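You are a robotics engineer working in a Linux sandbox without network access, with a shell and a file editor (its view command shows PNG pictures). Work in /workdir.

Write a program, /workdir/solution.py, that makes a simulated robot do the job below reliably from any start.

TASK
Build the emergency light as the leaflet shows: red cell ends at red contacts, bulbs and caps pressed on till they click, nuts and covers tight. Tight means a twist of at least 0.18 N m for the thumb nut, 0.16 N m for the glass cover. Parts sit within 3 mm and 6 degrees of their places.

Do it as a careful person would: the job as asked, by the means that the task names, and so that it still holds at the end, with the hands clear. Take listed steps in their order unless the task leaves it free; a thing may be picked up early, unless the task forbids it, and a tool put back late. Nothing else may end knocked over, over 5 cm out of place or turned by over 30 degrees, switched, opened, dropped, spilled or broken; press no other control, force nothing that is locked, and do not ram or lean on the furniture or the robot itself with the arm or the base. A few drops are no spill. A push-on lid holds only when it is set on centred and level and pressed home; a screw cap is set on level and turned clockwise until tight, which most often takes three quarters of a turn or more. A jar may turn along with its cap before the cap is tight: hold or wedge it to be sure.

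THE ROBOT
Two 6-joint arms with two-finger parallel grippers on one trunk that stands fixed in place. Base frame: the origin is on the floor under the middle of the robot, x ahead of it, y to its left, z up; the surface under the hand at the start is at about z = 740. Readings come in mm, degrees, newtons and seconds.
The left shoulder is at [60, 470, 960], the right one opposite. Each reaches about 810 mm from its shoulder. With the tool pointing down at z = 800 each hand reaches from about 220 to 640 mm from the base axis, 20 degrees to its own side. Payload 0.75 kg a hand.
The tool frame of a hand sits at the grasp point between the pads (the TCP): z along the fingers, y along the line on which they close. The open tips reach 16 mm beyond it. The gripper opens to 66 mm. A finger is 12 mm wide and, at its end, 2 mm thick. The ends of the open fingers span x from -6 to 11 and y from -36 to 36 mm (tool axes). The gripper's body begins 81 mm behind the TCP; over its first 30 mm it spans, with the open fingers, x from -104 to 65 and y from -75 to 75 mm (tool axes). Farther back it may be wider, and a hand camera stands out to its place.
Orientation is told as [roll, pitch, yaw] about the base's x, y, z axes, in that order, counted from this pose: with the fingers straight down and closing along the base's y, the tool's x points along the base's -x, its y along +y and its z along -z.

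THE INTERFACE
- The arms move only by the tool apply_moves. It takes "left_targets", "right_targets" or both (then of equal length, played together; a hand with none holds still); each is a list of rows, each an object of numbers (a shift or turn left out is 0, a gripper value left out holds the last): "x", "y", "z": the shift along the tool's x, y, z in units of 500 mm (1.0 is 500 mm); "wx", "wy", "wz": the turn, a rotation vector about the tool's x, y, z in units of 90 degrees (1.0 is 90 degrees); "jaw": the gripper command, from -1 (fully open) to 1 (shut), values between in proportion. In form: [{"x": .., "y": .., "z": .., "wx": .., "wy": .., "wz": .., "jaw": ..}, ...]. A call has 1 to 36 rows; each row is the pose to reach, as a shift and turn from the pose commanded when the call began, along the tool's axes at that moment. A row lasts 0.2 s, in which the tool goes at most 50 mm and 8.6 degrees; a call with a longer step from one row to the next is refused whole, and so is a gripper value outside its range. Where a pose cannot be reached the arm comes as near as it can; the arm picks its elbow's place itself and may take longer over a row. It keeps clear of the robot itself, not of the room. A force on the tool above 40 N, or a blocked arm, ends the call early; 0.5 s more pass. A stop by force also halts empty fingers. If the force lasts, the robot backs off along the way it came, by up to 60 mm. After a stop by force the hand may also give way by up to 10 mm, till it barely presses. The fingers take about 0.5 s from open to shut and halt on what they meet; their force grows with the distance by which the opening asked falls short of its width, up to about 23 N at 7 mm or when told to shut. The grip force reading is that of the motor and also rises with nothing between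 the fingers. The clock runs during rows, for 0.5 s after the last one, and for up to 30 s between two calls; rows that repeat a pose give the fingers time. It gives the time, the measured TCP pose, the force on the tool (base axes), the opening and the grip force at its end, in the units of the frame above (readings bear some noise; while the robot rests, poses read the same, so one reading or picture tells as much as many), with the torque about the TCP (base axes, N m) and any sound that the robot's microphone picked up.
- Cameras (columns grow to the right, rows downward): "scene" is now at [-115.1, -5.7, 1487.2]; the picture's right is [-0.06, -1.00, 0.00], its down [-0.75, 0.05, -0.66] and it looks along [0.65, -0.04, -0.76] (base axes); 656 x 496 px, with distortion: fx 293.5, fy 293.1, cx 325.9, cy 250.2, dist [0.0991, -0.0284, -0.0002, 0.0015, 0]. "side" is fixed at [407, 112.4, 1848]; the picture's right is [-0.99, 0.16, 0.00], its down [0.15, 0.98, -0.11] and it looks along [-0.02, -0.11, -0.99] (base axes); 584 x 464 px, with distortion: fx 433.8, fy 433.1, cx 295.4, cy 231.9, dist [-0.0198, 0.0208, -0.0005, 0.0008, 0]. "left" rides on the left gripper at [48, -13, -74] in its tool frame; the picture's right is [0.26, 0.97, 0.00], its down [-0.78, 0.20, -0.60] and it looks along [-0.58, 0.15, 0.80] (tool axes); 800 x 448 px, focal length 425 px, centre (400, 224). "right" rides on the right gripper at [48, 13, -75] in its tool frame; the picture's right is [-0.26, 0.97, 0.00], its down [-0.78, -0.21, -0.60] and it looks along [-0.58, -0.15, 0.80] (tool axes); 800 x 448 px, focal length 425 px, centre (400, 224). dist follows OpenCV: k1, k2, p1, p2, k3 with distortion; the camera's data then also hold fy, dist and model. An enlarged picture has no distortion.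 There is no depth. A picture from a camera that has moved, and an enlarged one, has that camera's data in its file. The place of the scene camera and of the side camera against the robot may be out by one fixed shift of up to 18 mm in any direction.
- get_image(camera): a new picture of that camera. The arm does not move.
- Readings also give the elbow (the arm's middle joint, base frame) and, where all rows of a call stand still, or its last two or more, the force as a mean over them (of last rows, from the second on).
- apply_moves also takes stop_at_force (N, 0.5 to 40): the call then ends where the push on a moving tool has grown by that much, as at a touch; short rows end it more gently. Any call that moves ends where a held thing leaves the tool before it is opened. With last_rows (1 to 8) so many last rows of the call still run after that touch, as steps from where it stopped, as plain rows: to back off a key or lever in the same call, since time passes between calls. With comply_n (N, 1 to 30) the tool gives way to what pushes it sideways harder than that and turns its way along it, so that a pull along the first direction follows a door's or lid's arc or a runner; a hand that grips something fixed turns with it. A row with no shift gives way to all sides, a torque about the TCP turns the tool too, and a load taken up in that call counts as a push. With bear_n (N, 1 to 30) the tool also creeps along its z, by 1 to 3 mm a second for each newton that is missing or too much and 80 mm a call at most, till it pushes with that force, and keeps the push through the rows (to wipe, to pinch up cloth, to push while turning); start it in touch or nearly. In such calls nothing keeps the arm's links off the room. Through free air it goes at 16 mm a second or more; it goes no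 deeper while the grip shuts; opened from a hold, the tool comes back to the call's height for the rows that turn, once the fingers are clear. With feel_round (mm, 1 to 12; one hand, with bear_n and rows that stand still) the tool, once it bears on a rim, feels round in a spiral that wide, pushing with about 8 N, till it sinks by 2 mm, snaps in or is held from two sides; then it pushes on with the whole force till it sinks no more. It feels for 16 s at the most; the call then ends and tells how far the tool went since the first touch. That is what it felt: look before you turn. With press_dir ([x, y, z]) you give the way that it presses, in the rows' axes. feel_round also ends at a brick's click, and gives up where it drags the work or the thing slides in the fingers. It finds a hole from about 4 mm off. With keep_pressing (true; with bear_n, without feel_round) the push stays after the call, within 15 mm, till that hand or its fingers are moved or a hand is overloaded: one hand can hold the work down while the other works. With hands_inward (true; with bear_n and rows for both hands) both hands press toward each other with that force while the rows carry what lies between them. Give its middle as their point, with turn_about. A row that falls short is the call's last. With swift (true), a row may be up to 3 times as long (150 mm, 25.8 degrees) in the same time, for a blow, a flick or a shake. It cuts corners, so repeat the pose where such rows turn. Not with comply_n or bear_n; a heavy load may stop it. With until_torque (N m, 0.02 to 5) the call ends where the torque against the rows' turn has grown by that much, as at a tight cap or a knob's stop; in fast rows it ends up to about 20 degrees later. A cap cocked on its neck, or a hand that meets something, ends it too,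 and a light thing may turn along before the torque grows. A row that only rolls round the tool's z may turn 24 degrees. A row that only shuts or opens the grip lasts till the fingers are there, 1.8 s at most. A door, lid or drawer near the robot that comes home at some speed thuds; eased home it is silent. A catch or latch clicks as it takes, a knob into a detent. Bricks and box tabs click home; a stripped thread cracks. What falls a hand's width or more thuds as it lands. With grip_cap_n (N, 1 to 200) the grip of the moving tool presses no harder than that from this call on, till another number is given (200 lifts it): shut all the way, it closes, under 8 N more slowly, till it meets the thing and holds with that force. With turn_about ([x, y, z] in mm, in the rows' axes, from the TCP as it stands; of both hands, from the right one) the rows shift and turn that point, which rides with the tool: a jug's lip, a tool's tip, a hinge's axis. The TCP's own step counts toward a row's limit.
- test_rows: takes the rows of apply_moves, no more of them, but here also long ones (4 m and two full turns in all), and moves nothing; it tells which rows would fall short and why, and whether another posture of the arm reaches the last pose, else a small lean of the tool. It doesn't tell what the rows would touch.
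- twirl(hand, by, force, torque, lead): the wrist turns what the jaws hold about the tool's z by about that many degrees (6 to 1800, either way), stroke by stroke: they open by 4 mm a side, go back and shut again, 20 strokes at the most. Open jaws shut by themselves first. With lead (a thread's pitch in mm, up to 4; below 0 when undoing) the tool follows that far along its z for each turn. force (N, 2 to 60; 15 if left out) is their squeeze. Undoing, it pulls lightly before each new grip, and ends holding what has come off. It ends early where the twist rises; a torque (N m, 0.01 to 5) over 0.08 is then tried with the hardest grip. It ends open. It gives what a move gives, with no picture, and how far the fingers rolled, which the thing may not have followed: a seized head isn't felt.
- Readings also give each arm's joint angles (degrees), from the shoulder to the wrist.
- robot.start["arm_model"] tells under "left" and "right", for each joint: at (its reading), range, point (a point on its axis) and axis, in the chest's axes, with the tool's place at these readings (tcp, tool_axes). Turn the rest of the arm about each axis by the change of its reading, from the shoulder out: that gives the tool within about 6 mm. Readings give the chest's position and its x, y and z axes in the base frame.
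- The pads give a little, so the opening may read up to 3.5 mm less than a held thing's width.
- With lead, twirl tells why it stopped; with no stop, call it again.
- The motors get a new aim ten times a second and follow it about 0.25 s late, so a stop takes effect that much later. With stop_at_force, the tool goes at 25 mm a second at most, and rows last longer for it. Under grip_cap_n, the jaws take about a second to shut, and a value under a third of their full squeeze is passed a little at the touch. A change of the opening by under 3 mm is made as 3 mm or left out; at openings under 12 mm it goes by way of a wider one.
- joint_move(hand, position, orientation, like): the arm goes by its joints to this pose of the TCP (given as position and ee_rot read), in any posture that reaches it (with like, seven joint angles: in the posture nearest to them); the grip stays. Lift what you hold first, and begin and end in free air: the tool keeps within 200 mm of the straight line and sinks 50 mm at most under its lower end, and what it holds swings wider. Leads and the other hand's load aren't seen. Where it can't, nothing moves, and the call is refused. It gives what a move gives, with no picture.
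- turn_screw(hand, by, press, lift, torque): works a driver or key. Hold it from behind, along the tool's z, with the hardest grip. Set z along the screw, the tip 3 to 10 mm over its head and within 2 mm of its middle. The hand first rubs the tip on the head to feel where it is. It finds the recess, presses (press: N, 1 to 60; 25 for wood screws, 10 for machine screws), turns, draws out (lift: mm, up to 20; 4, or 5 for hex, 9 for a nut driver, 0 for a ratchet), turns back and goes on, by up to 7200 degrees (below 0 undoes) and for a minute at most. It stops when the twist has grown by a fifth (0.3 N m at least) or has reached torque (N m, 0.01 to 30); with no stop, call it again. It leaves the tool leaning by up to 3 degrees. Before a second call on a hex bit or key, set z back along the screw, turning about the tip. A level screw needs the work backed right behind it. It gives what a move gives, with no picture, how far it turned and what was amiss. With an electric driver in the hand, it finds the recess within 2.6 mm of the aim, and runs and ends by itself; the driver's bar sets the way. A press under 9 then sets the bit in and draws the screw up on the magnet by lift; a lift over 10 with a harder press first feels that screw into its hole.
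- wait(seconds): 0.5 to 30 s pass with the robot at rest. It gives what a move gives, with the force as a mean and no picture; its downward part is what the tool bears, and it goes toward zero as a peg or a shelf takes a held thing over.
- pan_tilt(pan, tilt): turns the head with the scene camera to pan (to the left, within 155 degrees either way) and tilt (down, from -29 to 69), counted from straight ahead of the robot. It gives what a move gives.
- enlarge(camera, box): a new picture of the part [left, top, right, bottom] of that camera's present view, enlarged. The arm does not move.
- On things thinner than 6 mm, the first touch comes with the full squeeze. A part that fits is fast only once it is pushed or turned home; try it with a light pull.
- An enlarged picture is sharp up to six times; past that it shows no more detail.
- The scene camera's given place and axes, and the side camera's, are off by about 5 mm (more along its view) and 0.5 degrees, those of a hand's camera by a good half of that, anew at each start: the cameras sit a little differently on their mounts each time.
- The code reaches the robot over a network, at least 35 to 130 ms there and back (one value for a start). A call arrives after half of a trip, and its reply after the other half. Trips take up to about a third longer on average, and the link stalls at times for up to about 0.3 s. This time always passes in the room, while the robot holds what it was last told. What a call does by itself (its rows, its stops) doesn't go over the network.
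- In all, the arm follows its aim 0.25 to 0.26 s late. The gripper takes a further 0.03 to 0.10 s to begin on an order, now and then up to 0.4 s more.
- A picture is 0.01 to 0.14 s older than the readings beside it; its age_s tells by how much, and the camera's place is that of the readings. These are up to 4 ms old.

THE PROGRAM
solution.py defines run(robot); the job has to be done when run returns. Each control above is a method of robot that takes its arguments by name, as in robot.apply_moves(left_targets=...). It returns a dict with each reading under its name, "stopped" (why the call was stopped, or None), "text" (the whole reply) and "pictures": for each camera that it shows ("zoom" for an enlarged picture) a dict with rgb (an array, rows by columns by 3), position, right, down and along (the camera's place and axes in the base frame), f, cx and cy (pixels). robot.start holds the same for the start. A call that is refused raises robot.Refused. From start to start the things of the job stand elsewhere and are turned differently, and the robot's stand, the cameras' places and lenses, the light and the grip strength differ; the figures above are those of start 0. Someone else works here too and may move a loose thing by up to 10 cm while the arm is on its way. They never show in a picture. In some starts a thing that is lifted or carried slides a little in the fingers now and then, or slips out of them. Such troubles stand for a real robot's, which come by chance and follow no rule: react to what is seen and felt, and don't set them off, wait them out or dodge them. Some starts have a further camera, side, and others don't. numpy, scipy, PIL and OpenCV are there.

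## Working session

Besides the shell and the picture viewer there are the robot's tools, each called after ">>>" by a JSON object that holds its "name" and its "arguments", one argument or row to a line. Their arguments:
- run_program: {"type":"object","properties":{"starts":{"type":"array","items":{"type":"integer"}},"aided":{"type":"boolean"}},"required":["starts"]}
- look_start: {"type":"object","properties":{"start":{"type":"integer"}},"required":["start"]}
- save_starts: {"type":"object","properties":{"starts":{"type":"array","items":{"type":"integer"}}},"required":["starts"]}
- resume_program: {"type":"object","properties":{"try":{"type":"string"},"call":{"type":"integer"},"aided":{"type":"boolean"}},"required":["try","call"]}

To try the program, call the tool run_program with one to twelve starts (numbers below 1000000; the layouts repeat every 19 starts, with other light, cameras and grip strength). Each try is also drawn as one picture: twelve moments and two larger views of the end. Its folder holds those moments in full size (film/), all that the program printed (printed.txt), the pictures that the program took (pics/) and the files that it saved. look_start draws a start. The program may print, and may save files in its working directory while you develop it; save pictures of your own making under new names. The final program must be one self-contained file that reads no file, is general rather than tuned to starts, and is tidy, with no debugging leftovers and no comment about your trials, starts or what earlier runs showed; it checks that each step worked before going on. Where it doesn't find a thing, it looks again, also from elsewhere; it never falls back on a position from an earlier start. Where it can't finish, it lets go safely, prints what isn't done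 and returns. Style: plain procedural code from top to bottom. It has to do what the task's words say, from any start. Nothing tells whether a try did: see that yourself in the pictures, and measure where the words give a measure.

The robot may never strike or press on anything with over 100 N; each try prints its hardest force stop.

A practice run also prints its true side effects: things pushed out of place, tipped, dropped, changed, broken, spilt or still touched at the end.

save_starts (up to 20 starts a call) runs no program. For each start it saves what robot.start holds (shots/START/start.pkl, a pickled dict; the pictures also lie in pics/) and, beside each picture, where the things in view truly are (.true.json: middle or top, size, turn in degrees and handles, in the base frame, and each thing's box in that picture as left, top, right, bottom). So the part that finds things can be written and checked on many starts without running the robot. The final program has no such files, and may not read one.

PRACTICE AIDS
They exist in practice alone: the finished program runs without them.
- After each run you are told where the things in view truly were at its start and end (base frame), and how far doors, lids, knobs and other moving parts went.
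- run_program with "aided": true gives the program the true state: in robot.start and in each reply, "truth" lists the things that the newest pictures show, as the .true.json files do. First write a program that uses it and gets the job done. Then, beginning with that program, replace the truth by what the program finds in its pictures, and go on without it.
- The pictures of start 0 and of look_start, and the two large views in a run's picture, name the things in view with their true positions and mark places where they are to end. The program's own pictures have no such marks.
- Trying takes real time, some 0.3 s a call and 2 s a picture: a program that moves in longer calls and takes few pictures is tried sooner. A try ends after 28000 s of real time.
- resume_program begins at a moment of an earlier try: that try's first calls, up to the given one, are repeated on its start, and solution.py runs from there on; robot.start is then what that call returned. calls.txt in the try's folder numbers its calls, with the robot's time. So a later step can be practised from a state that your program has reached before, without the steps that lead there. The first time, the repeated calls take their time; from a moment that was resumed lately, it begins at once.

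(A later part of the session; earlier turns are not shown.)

View /workdir/v1.png

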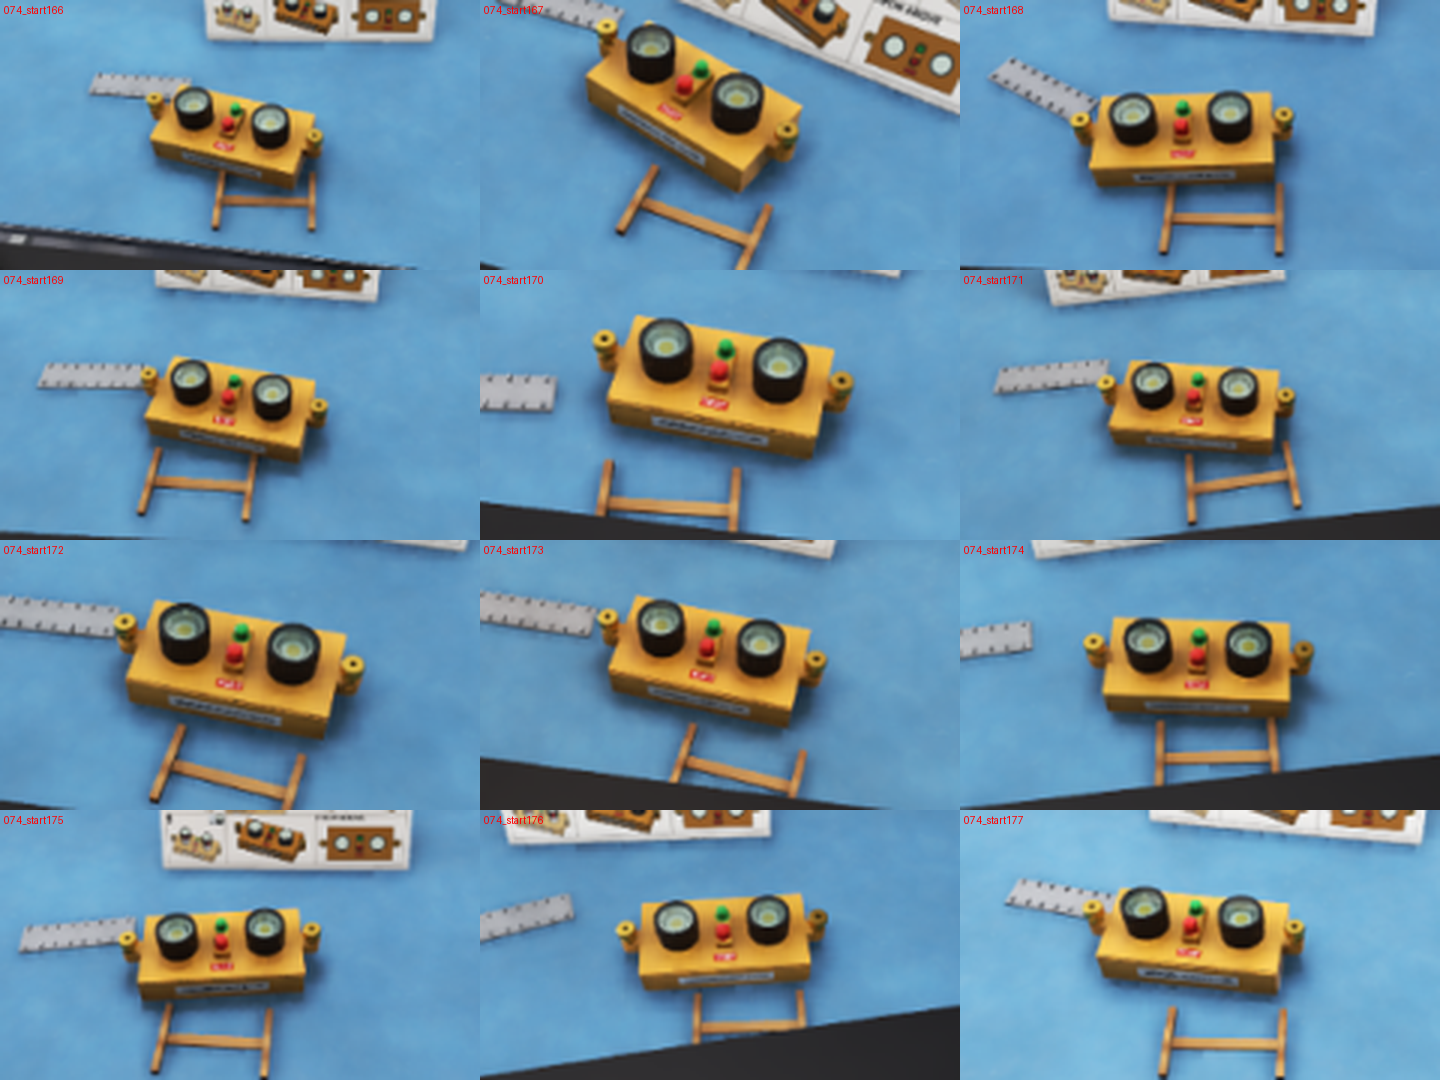

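View /workdir/v.png

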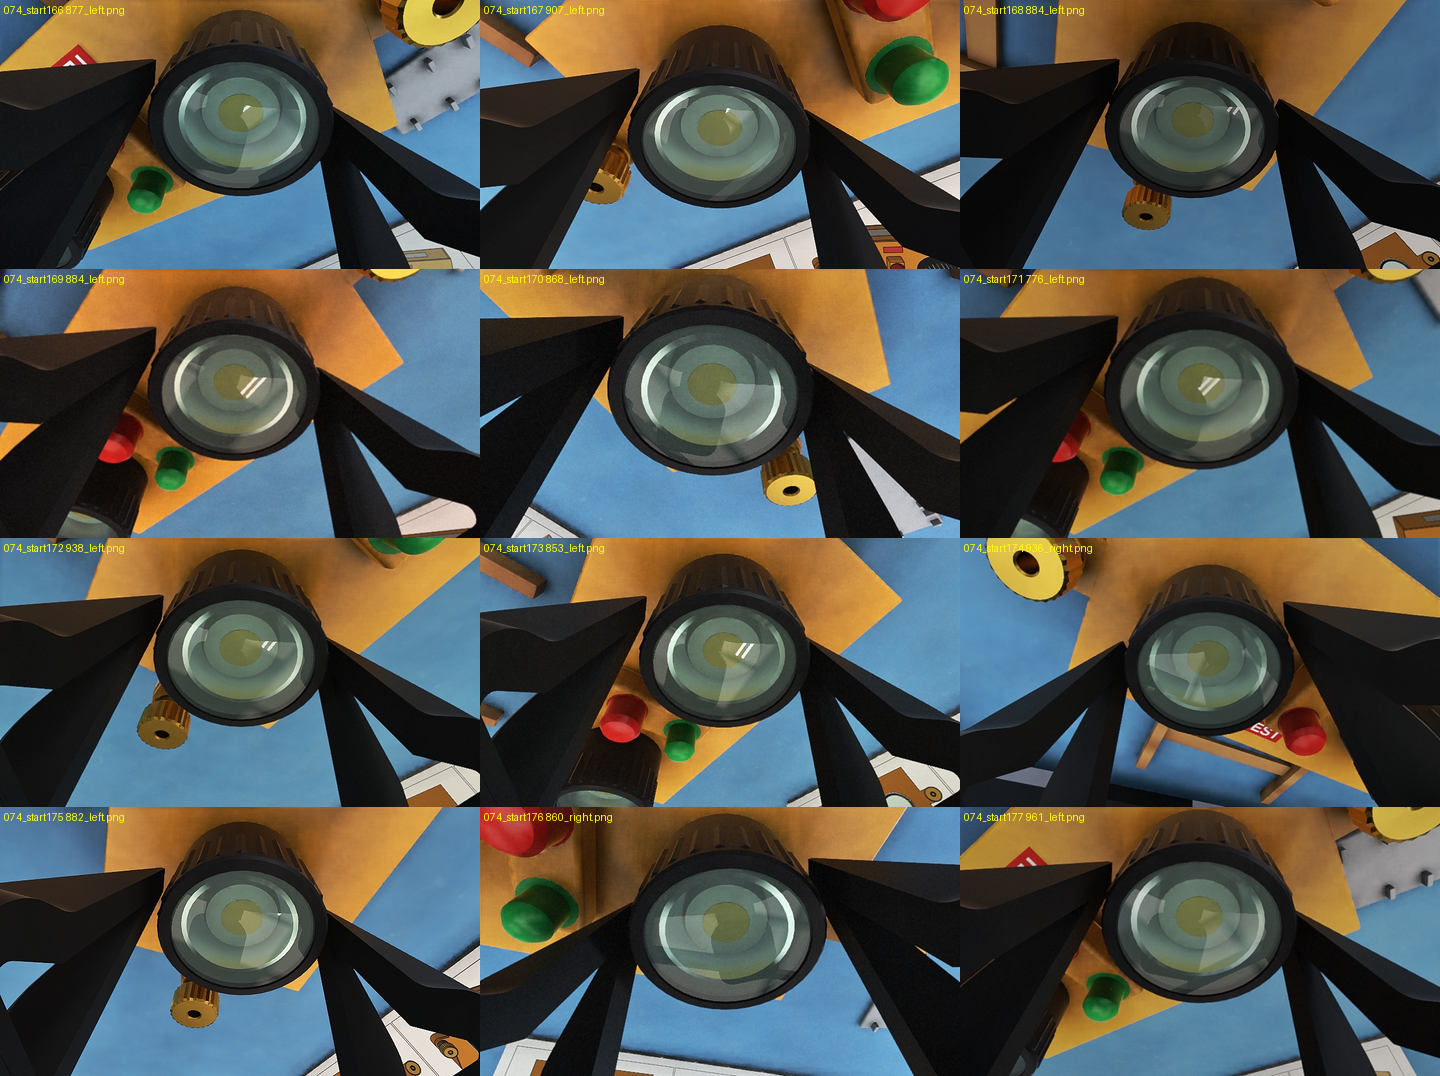

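```bash
cd /workdir && sed -n 1,520p solution.py
```

```text
from itertools import islice, product

import cv2
import numpy as np
from scipy.optimize import least_squares
from scipy.spatial.transform import Rotation as Rot

# ---------------------------------------------------------------- poses and kinematics

HANDS = ('left', 'right')
SIDE = {'left': 1.0, 'right': -1.0}
SHOULDER = {hand: np.array([60.0, 470.0 * SIDE[hand], 960.0]) for hand in HANDS}
UPPER_ARM, FOREARM, PALM, ELBOW_BEND = 305.83, 300.05, 199.7, 11.22
TABLE_Z = 740.0
UP = np.array([0.0, 0.0, 1.0])
FINGERS_DOWN = np.diag([-1.0, 1.0, -1.0])

world = {}
arms = {hand: {} for hand in HANDS}


class Trouble(Exception):
    """A step has not worked."""


SETBACKS = (Trouble, ValueError, IndexError, cv2.error)  # a picture that shows next to nothing can also break a fit


def turn(x=0.0, y=0.0, z=0.0):
    """The rotation matrix of a rotation vector in degrees."""
    return cv2.Rodrigues(np.radians([float(x), float(y), float(z)]))[0]


def turn_of(R):
    return Rot.from_matrix(R).as_rotvec(degrees=True)


def frame(R=np.eye(3), p=(0, 0, 0)):
    T = np.eye(4)
    T[:3, :3], T[:3, 3] = R, p
    return T


def level(x, y, z, yaw=0.0):
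    return frame(turn(z=yaw), (x, y, z))


def heading(T):
    return np.degrees(np.arctan2(T[1, 0] - T[0, 1], T[0, 0] + T[1, 1]))


def slant(T):
    return np.degrees(np.arccos(np.clip(T[2, 2], -1, 1)))


def inverse(T):
    return frame(T[:3, :3].T, -T[:3, :3].T @ T[:3, 3])


def carry(T, points):
    return np.asarray(points, float) @ T[:3, :3].T + T[:3, 3]


def nudged(T, change):
    """A pose shifted (mm) and turned (degrees) along and about the base's axes."""
    return frame(turn(*change[3:]) @ T[:3, :3], T[:3, 3] + change[:3])


def shifted(T, shift):
    return frame(T[:3, :3], T[:3, 3] + shift)


def gap_between(T, other):
    """The change that nudges the other pose into T."""
    return np.r_[T[:3, 3] - other[:3, 3], turn_of(T[:3, :3] @ other[:3, :3].T)]


def forward(hand, q):
    s = SIDE[hand]
    swing = turn(z=-s * q[0])
    upper, fore = swing @ turn(y=q[1] + ELBOW_BEND), swing @ turn(y=q[1] + q[2])
    R = fore @ turn(z=-s * q[3]) @ turn(y=q[4]) @ turn(z=-s * q[5])
    return frame(R, SHOULDER[hand] + upper[:, 2] * UPPER_ARM + fore[:, 2] * FOREARM + R[:, 2] * PALM)


def backward(hand, T):
    s = SIDE[hand]
    wrist = T[:3, 3] - T[:3, 2] * PALM - SHOULDER[hand]
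    bend = np.arccos(np.clip((wrist @ wrist - UPPER_ARM ** 2 - FOREARM ** 2) / (2 * UPPER_ARM * FOREARM), -1, 1))
    swing = np.arctan2(wrist[1], wrist[0])
    lean = np.arctan2(np.hypot(*wrist[:2]), wrist[2]) - np.arctan2(FOREARM * np.sin(bend), UPPER_ARM + FOREARM * np.cos(bend))
    M = (turn(z=np.degrees(swing)) @ turn(y=np.degrees(lean + bend))).T @ T[:3, :3]
    q = [-s * swing, lean, bend, -s * np.arctan2(M[1, 2], M[0, 2]), np.arccos(np.clip(M[2, 2], -1, 1)),
         -s * np.arctan2(M[2, 1], -M[2, 0])]
    return np.degrees(q) + (0, -ELBOW_BEND, ELBOW_BEND, 0, 0, 0)


def levers(hand, q, point=(0, 0, 0)):
    """How a point that rides with the tool shifts and turns for one degree of each joint."""
    ride = frame(p=point)
    return np.array([gap_between(forward(hand, q + 0.01 * e) @ ride, forward(hand, q) @ ride) / 0.01 for e in np.eye(6)]).T


def true_pose(hand, q, trim=None):
    """Where the tool truly is at these joint readings. The trim holds six joint offsets and a shift of the shoulder."""
    trim = arms[hand]['trim'] if trim is None else trim
    return shifted(forward(hand, q + trim[:6]), trim[6:9])


def camera_mount(hand, trim=None):
    trim = arms[hand]['trim'] if trim is None else trim
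    return nudged(arms[hand]['mount'], trim[9:])


def joints_for(hand, T):
    trim = arms[hand]['trim']
    return backward(hand, shifted(T, -trim[6:9])) - trim[:6]


def reachable(hand, T):
    q = joints_for(hand, T)
    return bool((q > (-100, -40, 30, -85, 12, -168)).all() and (q < (100, 69, 160, 85, 120, 168)).all())


# ---------------------------------------------------------------- moving the arms

STIFFNESS = np.array([0.75, 4.6, 4.0, 1.36, 0.65, 0.18])  # N m for each degree that a joint stays off its aim


def ask(control, **arguments):
    try:
        reply = getattr(world['robot'], control)(**arguments)
    except world['robot'].Refused as refusal:
        raise Trouble(f'the robot refused a call ({refusal})')
    if 'left_position' in reply:
        take_reading(reply)
    return reply


def take_reading(reply):
    """Notes the joint readings, made finer by the reading of the tool's pose, and any click."""
    world['reading'] = reply
    world['clicks'] += 'snap' in str(reply.get('heard'))
    weight = np.array([0.5, 0.5, 0.5, 1, 1, 1])
    for hand in HANDS:
        q = np.delete(reply[hand + '_joint angles'], 2)
        J = levers(hand, q) * weight[:, None]
        miss = gap_between(read_pose(hand), forward(hand, q)) * weight
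        arms[hand]['q'] = q + np.linalg.solve(J.T @ J + np.eye(6), J.T @ miss)


def read_pose(hand):
    angles = world['reading'][hand + '_ee_rot']
    return frame(Rot.from_euler('xyz', angles, degrees=True).as_matrix() @ FINGERS_DOWN, world['reading'][hand + '_position'])


def joints(hand):
    return arms[hand]['q']


def tool(hand):
    return true_pose(hand, joints(hand))


def opening(hand):
    return world['reading'][hand + '_finger_gap']


def play_of(hand, q):
    """By how much each joint stays off its aim when it turns up and when it turns down: sag, less or plus friction."""
    outward = forward(hand, q)[:3, 2] @ turn(z=-SIDE[hand] * q[0])[:, 0]
    elbow_load = np.sin(np.radians(q[1] + q[2])) + 0.4 * outward
    shoulder_load = np.sin(np.radians(q[1] + ELBOW_BEND)) + 0.7 * elbow_load
    return (np.array([-0.15, 0.2 * shoulder_load, 0.0, -0.1, -0.24, -0.15]),
            np.array([0.15, 1.4 * shoulder_load, 0.9 * elbow_load, 0.1, 0.16, 0.15]))


def resting_aim(hand):
    """The aim under which no joint is about to slip either way."""
    return joints(hand) - np.mean(play_of(hand, joints(hand)), 0)


def infer_aim(hand, before):
    """In free air a joint rests within its play, and at its edge if it has just turned. That keeps the noted aim true."""
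    q = joints(hand)
    rising, falling = play_of(hand, q)
    lag = np.clip(q - arms[hand]['aim'], rising, falling)
    moved = np.clip((np.abs(q - before) - 0.1) / 0.4, 0, 0.8)
    arms[hand]['aim'] = q - lag - (np.where(q > before, rising, falling) - lag) * moved


def send(hand, rows, aim, gap=None, **options):
    """Plays rows that end at the given aim; gives the reply."""
    if gap is not None:
        rows = [dict(row, jaw=float(np.clip(1 - gap / 33, -1, 1))) for row in rows]
    reply = ask('apply_moves', **{hand + '_targets': rows}, **options)
    astray = reply['stopped'] or 'out of reach' in reply['text'] or 'bear_n' in options
    arms[hand]['aim'] = joints(hand) if astray else np.array(aim)
    if 'left the tool' in str(reply['stopped']):
        raise Trouble(f'something has slipped out of the {hand} hand')
    return reply


def play(hand, path, gap=None, **options):
    """Sends the arm's aim through a list of joint angles."""
    steps = [inverse(forward(hand, arms[hand]['aim'])) @ forward(hand, q) for q in path]
    rows = [dict(zip(('x', 'y', 'z', 'wx', 'wy', 'wz'), np.r_[T[:3, 3] / 500, turn_of(T[:3, :3]) / 90].tolist())) for T in steps]
    return send(hand, rows, path[-1], gap, **options)


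def joint_path(hand, last, stride):
    """Even steps from the present aim to another one, the last of them twice."""
    first = arms[hand]['aim']
    count = rows_needed(hand, first, last, stride)
    return [first + (last - first) * (i + 1) / count for i in range(count)] + [last]


def rows_needed(hand, first, last, stride):
    poses = [forward(hand, first + (last - first) * s) for s in np.linspace(0, 1, 9)]
    steps = np.array([gap_between(a, b) for a, b in zip(poses, poses[1:])])
    return int(8 * max(np.linalg.norm(steps[:, :3], axis=1).max() / stride, np.linalg.norm(steps[:, 3:], axis=1).max() / 8)) + 1


def stagger(hand, goal, gap):
    """Turns shoulder and elbow by turns, the one that lifts the hand first, so that their friction doesn't add up."""
    first = joints(hand)
    count = int(np.abs(goal - first)[1:3].max() / 2.5) + 1
    step = (goal - first) / count
    lead = 1 if step[1] < step[2] else 2
    for i in range(count):
        for joint, q in ((lead, first + step * i + (np.eye(6)[lead] - np.eye(6)[4]) * step[lead]),
                         (3 - lead, first + step * (i + 1))):
            lag = np.where(np.where(np.isin(range(6), (1, 2)), step[joint], step) > 0, *play_of(hand, q))
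            if play(hand, joint_path(hand, q - lag, 10), gap)['stopped']:
                raise Trouble(f'the {hand} hand was stopped')


def follow(hand, path, goal, gap):
    """Plays a path. The friction of a stretched arm can pass for a push and stop it; then it goes on more gently."""
    for i in range(0, len(path), 36):
        if play(hand, path[i:i + 36], gap)['stopped']:
            return stagger(hand, goal, gap)


def travel(hand, T, gap=None):
    """A long move through free air, joint by joint."""
    goal, before = joints_for(hand, T), joints(hand)
    follow(hand, joint_path(hand, goal - np.where(goal > before, *play_of(hand, goal)), 42), goal, gap)
    infer_aim(hand, before)


def slide(hand, T, gap=None, stride=20.0, free=True):
    """A short straight move that takes up the play of each joint as it goes. Unless free, it may end in touch."""
    before = now = joints(hand)
    start = tool(hand)
    change = gap_between(T, start)
    count = min(int(max(np.linalg.norm(change[:3]) / stride, np.linalg.norm(change[3:]) / 5)) + 1, 35)
    path, lag = [], now - arms[hand]['aim']
    for i in range(count):
        q = joints_for(hand, nudged(start, change * (i + 1) / count))
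        lag = lag + (np.where(q > now, *play_of(hand, q)) - lag) * np.clip(np.abs(q - now) / 0.15, 0, 0.9)
        path.append(q - lag)
        now = q
    follow(hand, path + path[-1:], now, gap)
    if free:
        infer_aim(hand, before)


def settle(hand, T, within, tries):
    """Corrects the tool's place until the readings say that it is there."""
    for _ in range(tries):
        if np.linalg.norm(gap_between(T, tool(hand)) * (1, 1, 0.6, 1, 1, 1)) < within:
            return
        slide(hand, T)


def lead(hand, q, point, force):
    """By how much each joint's aim has to be set off for a point of the tool to push with that force."""
    return force @ np.degrees(levers(hand, q + arms[hand]['trim'][:6], point)[:3]) / 1000 / STIFFNESS


def tow(hand, T):
    """Drags the held thing over the table, taking some of its weight. While it lags the pull grows, up to a limit."""
    pull, way = 5.0, gap_between(T, tool(hand))[:2]
    for _ in range(45):
        before, miss = tool(hand), gap_between(T, tool(hand))[:3] * (1, 1, 0)
        distance = np.linalg.norm(miss)
        if miss[:2] @ way < 12 * np.linalg.norm(way) or pull > 13:
            return
        q = joints_for(hand, shifted(T, -miss * max(1 - 10 / distance, 0)))
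        aim = q - np.where(q > joints(hand), *play_of(hand, q)) + lead(hand, q, (0, 0, 0), pull * miss / distance + 3 * UP)
        play(hand, joint_path(hand, aim, 15))
        pull += np.clip((8 - np.linalg.norm(gap_between(tool(hand), before)[:2])) / 5, -1.5, 1.5)


def bear_down(hand, q, point, force):
    """Presses straight down from a posture with a point of the tool."""
    rising, falling = play_of(hand, q)
    aim = q - np.where(np.isin(range(6), (1, 2)), rising, (rising + falling) / 2) + lead(hand, q, point, -force * UP)
    play(hand, joint_path(hand, aim, 6) + [aim])


def relax(hand):
    """Takes the push off the tool; slowly, or the hand would jump."""
    play(hand, joint_path(hand, resting_aim(hand), 3))


def roll(hand, by, step, sink=0.0, **options):
    """Rolls the tool clockwise by so many degrees, while it sinks along its axis."""
    shares = np.linspace(0, 1, int(abs(by) / step) + 2)[1:]
    aim = backward(hand, forward(hand, arms[hand]['aim']) @ frame(p=sink * UP)) - np.eye(6)[5] * SIDE[hand] * by
    return send(hand, [dict(wz=by * share / 90, z=sink * share / 500) for share in shares.tolist()], aim, **options)


def set_jaws(hand, gap):
    play(hand, [arms[hand]['aim']] * 3, gap)
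    return opening(hand)


def wake(robot):
    """Reads how the cameras sit on the hands; they are trimmed later."""
    world.update(robot=robot, scene=robot.start['pictures']['scene'], scene_shift=np.zeros(3), things=[],
                 clicks=0, slides=[], misses=[], failed=[])
    take_reading(robot.start)
    for hand in HANDS:
        picture = robot.start['pictures'][hand]
        arms[hand].update(trim=np.zeros(15), mount=inverse(read_pose(hand)) @ camera_pose(picture),
                          aim=resting_aim(hand), held=None)


def camera_pose(picture):
    axes = np.c_[picture['right'], picture['down'], picture['along']]
    return frame(Rot.from_matrix(axes).as_matrix(), picture['position'])


# ---------------------------------------------------------------- fitting shapes to pictures

# Materials, with their usual colours on a face that looks up and on one that looks sideways.
TABLE, ORANGE, FLOOR, BLACK, RED, GREEN, BLUE, STEEL, BRASS, WHITE, YELLOW, GLASS, MIRROR, SHADE, HIDDEN = range(15)
COLOURS = np.array([
    [(75, 130, 175), (60, 105, 145)], [(225, 165, 55), (150, 98, 30)], [(175, 175, 172), (120, 120, 118)],
    [(42, 42, 42), (24, 24, 26)], [(205, 48, 42), (150, 32, 28)], [(45, 155, 68), (40, 115, 65)],
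    [(48, 72, 175), (22, 38, 105)], [(200, 200, 205), (120, 115, 110)], [(225, 185, 70), (105, 95, 30)],
    [(215, 215, 210), (150, 152, 152)], [(215, 195, 50), (150, 135, 35)], [(75, 88, 85), (60, 70, 68)],
    [(70, 115, 160), (70, 115, 160)], [(40, 50, 60), (40, 55, 72)], [(30, 30, 30), (30, 30, 30)]], np.float32)


def box(material, x, y, z0, z1, half_x, half_y):
    return (0, x, y, z0, z1, half_x, half_y, material)


def tube(material, x, y, z0, z1, outer, inner=0.0):
    return (1, x, y, z0, z1, outer, inner, material)


def features(rgb):
    """Brightness and two hues, such that exposure shifts only the first."""
    c = np.log(np.asarray(rgb, np.float32) + 14)
    return np.stack([c.mean(-1) * 0.8, c[..., 0] - c[..., 1], c[..., 1] - c[..., 2]], -1)


def table_gain(rgb):
    """How bright a picture is, and how it is tinged, judged by the blue table top."""
    small = rgb[::4, ::4].reshape(-1, 3).astype(float) + 1
    red, green, blue = small.T
    table = small[(blue > 70) & (blue > 1.12 * green) & (green > 1.2 * red) & (blue < 1.75 * green) & (green < 2.6 * red)]
    if len(table) < 150:
        return np.ones(3)
    gain = np.median(table[table[:, 1] >= np.percentile(table[:, 1], 30)], 0) / COLOURS[TABLE, 0]
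    return gain[1] * (gain / gain[1]) ** 0.5


def make_view(rgb, T, f, centre, gain=None):
    """A picture with its camera and the tints that the materials have in its light."""
    gain = table_gain(rgb) if gain is None else gain
    return dict(T=T, f=f, c=np.array(centre, float), rgb=rgb, tint=features(rgb), gain=gain,
                tints=features(np.minimum(COLOURS * gain, 252)), blind=[], margin=5, plain=0.0)


def project(view, points):
    local = carry(inverse(view['T']), points)
    return local[..., :2] / np.maximum(local[..., 2:], 1.0) * view['f'] + view['c']


def rays(view, pixels):
    flat = (np.asarray(pixels, float) - view['c']) / view['f']
    return np.concatenate([flat, np.ones(flat.shape[:-1] + (1,))], -1) @ view['T'][:3, :3].T


def on_level(view, pixels, z):
    """The points at height z that the pixels show."""
    D, eye = rays(view, pixels), view['T'][:3, 3]
    return eye + D * (z - eye[2]) / np.minimum(D[..., 2:], -0.05)


def cast(view, things, pixels):
    """What the given pixels show of things = [(solids, pose)]: depth, material, side face or not, thing."""
    D0 = rays(view, pixels)
    depth = np.full(len(D0), np.inf)
    material, side, owner = np.full(len(D0), TABLE), np.zeros(len(D0), int), np.full(len(D0), -1)
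    for number, (solids, T) in enumerate(things):
        eye, D = carry(inverse(T), view['T'][:3, 3]), D0 @ T[:3, :3] + 1e-12
        flat = D[:, 0] ** 2 + D[:, 1] ** 2
        for is_round, x, y, z0, z1, a, b, stuff in solids:
            ox, oy = eye[0] - x, eye[1] - y
            ta, tb = (z0 - eye[2]) / D[:, 2], (z1 - eye[2]) / D[:, 2]
            cap_in, cap_out = np.minimum(ta, tb), np.maximum(ta, tb)
            if is_round:
                mid = -(ox * D[:, 0] + oy * D[:, 1]) / flat
                miss = ox * ox + oy * oy - mid * mid * flat
                half = np.sqrt(np.maximum(a * a - miss, 0) / flat)
                wall_in, wall_out = mid - half, mid + half
            else:
                cx, cy = -ox / D[:, 0], -oy / D[:, 1]
                hx, hy = a / np.abs(D[:, 0]), b / np.abs(D[:, 1])
                wall_in, wall_out = np.maximum(cx - hx, cy - hy), np.minimum(cx + hx, cy + hy)
            t, out = np.maximum(cap_in, wall_in), np.minimum(cap_out, wall_out)
            if is_round and b > 0:
                half = np.sqrt(np.maximum(b * b - miss, 0) / flat)
                t = np.where(np.abs(t - mid) < half, mid + half, t)
            hit = (t < out) & (t > 0) & (t < depth)
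            depth[hit], material[hit], owner[hit] = t[hit], int(stuff), number
            side[hit] = t[hit] > cap_in[hit]
    for hull in view['blind']:
        edge = np.roll(hull, -1, 0) - hull
        offset = pixels[:, None, :] - hull
        inward = edge[:, 0] * offset[..., 1] - edge[:, 1] * offset[..., 0]
        inside = (inward > -view['margin'] * np.linalg.norm(edge, axis=1)).all(1)
        material[inside] = HIDDEN
    height, width = view['tint'].shape[:2]
    material[(pixels < 2).any(1) | (pixels[:, 0] > width - 3) | (pixels[:, 1] > height - 3)] = HIDDEN
    return depth, material, side, owner


def outline(solids, eye, step):
    """Points on the edges and round silhouettes of the solids, with their tangents."""
    points, tangents, recipe = [], [], []

    def line(a, b, k):
        a, b = np.array(a, float), np.array(b, float)
        n = int(np.linalg.norm(b - a) / step + 0.6)
        if n:
            points.append(a + np.outer((np.arange(n) + 0.5) / n, b - a))
            tangents.append(np.tile((b - a) / np.linalg.norm(b - a), (n, 1)))
            recipe.append(np.full(n, k))
    for k, (is_round, x, y, z0, z1, a, b, _) in enumerate(solids):
        levels = (z0, z1) if z1 - z0 > 0.3 else (z1,)
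        if is_round:
            for radius in (a, b) if b > 0 else (a,):
                n = max(10, int(6.3 * radius / step))
                c, s = np.cos(np.arange(n) * 2 * np.pi / n), np.sin(np.arange(n) * 2 * np.pi / n)
                for z in levels:
                    points.append(np.c_[x + radius * c, y + radius * s, np.full(n, z)])
                    tangents.append(np.c_[-s, c, np.zeros(n)])
                    recipe.append(np.full(n, k))
            away = np.hypot(eye[0] - x, eye[1] - y)
            for sign in (-1, 1) if away > a else ():
                angle = np.arctan2(eye[1] - y, eye[0] - x) + sign * np.arccos(a / away)
                px, py = x + a * np.cos(angle), y + a * np.sin(angle)
                line((px, py, z0), (px, py, z1), k)
        else:
            corners = [(x - a, y - b), (x + a, y - b), (x + a, y + b), (x - a, y + b)]
            for first, second in zip(corners, corners[1:] + corners[:1]):
                line(first + (z0,), first + (z1,), k)
                for z in levels:
                    line(first + (z,), second + (z,), k)
    return np.concatenate(points), np.concatenate(tangents), np.concatenate(recipe)


def visible_edges(view, solids, T, others, spacing=6.0):
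    """The edge points of a thing that the view shows, their normals in the picture and the colours on their two sides."""
    eye = carry(inverse(T), view['T'][:3, 3])
    points, tangents, recipe = outline(solids, eye, spacing * np.linalg.norm(eye) / view['f'])
    pixels = project(view, carry(T, points))
    keep = ((pixels > 0) & (pixels < view['tint'].shape[1::-1])).all(1)
    points, tangents, pixels, recipe = points[keep], tangents[keep], pixels[keep], recipe[keep]
    along = project(view, carry(T, points + 0.1 * tangents)) - pixels
    normals = along[:, ::-1] * (1, -1) / (np.linalg.norm(along, axis=1)[:, None] + 1e-9)
    probes = np.concatenate([pixels + d * normals for d in (-0.15, 0.15, -2.0, 2.0)])
    depth, material, side, _ = (a.reshape(4, -1) for a in cast(view, [(solids, T)] + list(others), probes))
    own = carry(inverse(view['T']), carry(T, points))[:, 2]
    slack = 1.0 + 3.5 * solids[recipe, 0] * np.abs(tangents[:, 2])
    keep = (np.abs(depth[:2] - own).min(0) < slack) & (depth[:2].min(0) > own - slack) & (material != HIDDEN).all(0)
    keep &= (material[0] != material[1]) & (material[:2] == material[2:]).all(0)
    keep &= np.linalg.norm(along, axis=1) > 0.03 * view['f'] / own
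    tint_a, tint_b = view['tints'][material[2:], side[2:]]
    return points[keep], normals[keep], tint_a[keep], tint_b[keep]


def sample(image, pixels):
    return cv2.remap(image, pixels.astype(np.float32), None, cv2.INTER_LINEAR, borderMode=cv2.BORDER_REPLICATE)


def edge_strength(before, after, tint_a, tint_b):
    """From 0 to 1: how much the colours on two sides of a place look like the edge between two tints.

    Shadows and glints upset brightness, so a clear change of hue counts by itself too.
    """
    best = 0
    for weight in np.float32([(1, 1, 1), (0.12, 1, 1)]):
        wanted, step = (tint_b - tint_a) * weight, (after - before) * weight
        size = np.maximum(np.linalg.norm(wanted, axis=-1), 0.25)
        rise = np.maximum((step * wanted).sum(-1), 0) / size
        best = np.maximum(best, np.tanh(rise / size * 1.6) * (rise / (np.linalg.norm(step, axis=-1) + 0.03)) ** 2)
    stray = (((before - tint_a) * (0.5, 1, 1)) ** 2 + ((after - tint_b) * (0.5, 1, 1)) ** 2).sum(-1)
    return best * np.exp(-stray * 0.9)


def find_edges(view, pixels, normals, tint_a, tint_b, reach):
    """Looks across each expected edge for the real one; gives its offset in pixels and its strength."""
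    offsets = np.arange(-reach - 3, reach + 3.1, 0.5)
    along = normals[:, None, ::-1] * (1, -1)
    line = pixels[:, None] + normals[:, None] * offsets[:, None]
    strip = sum(sample(view['rgb'], line + d * along).astype(np.float32) for d in (-1.2, 0, 1.2)) / 3
    tint = features(strip)
    strength = edge_strength(tint[:, :-8], tint[:, 8:], tint_a[:, None], tint_b[:, None])
    strength = np.maximum(strength, view['plain'] * np.tanh(((tint[:, 8:] - tint[:, :-8]) ** 2).sum(-1) / 0.1))
    slope = np.linalg.norm(strip[:, 6:-2] - strip[:, 2:-6], axis=-1)
    offsets = offsets[4:-4]
    peak = (slope[:, 1:-1] >= slope[:, :-2]) & (slope[:, 1:-1] > slope[:, 2:])
```

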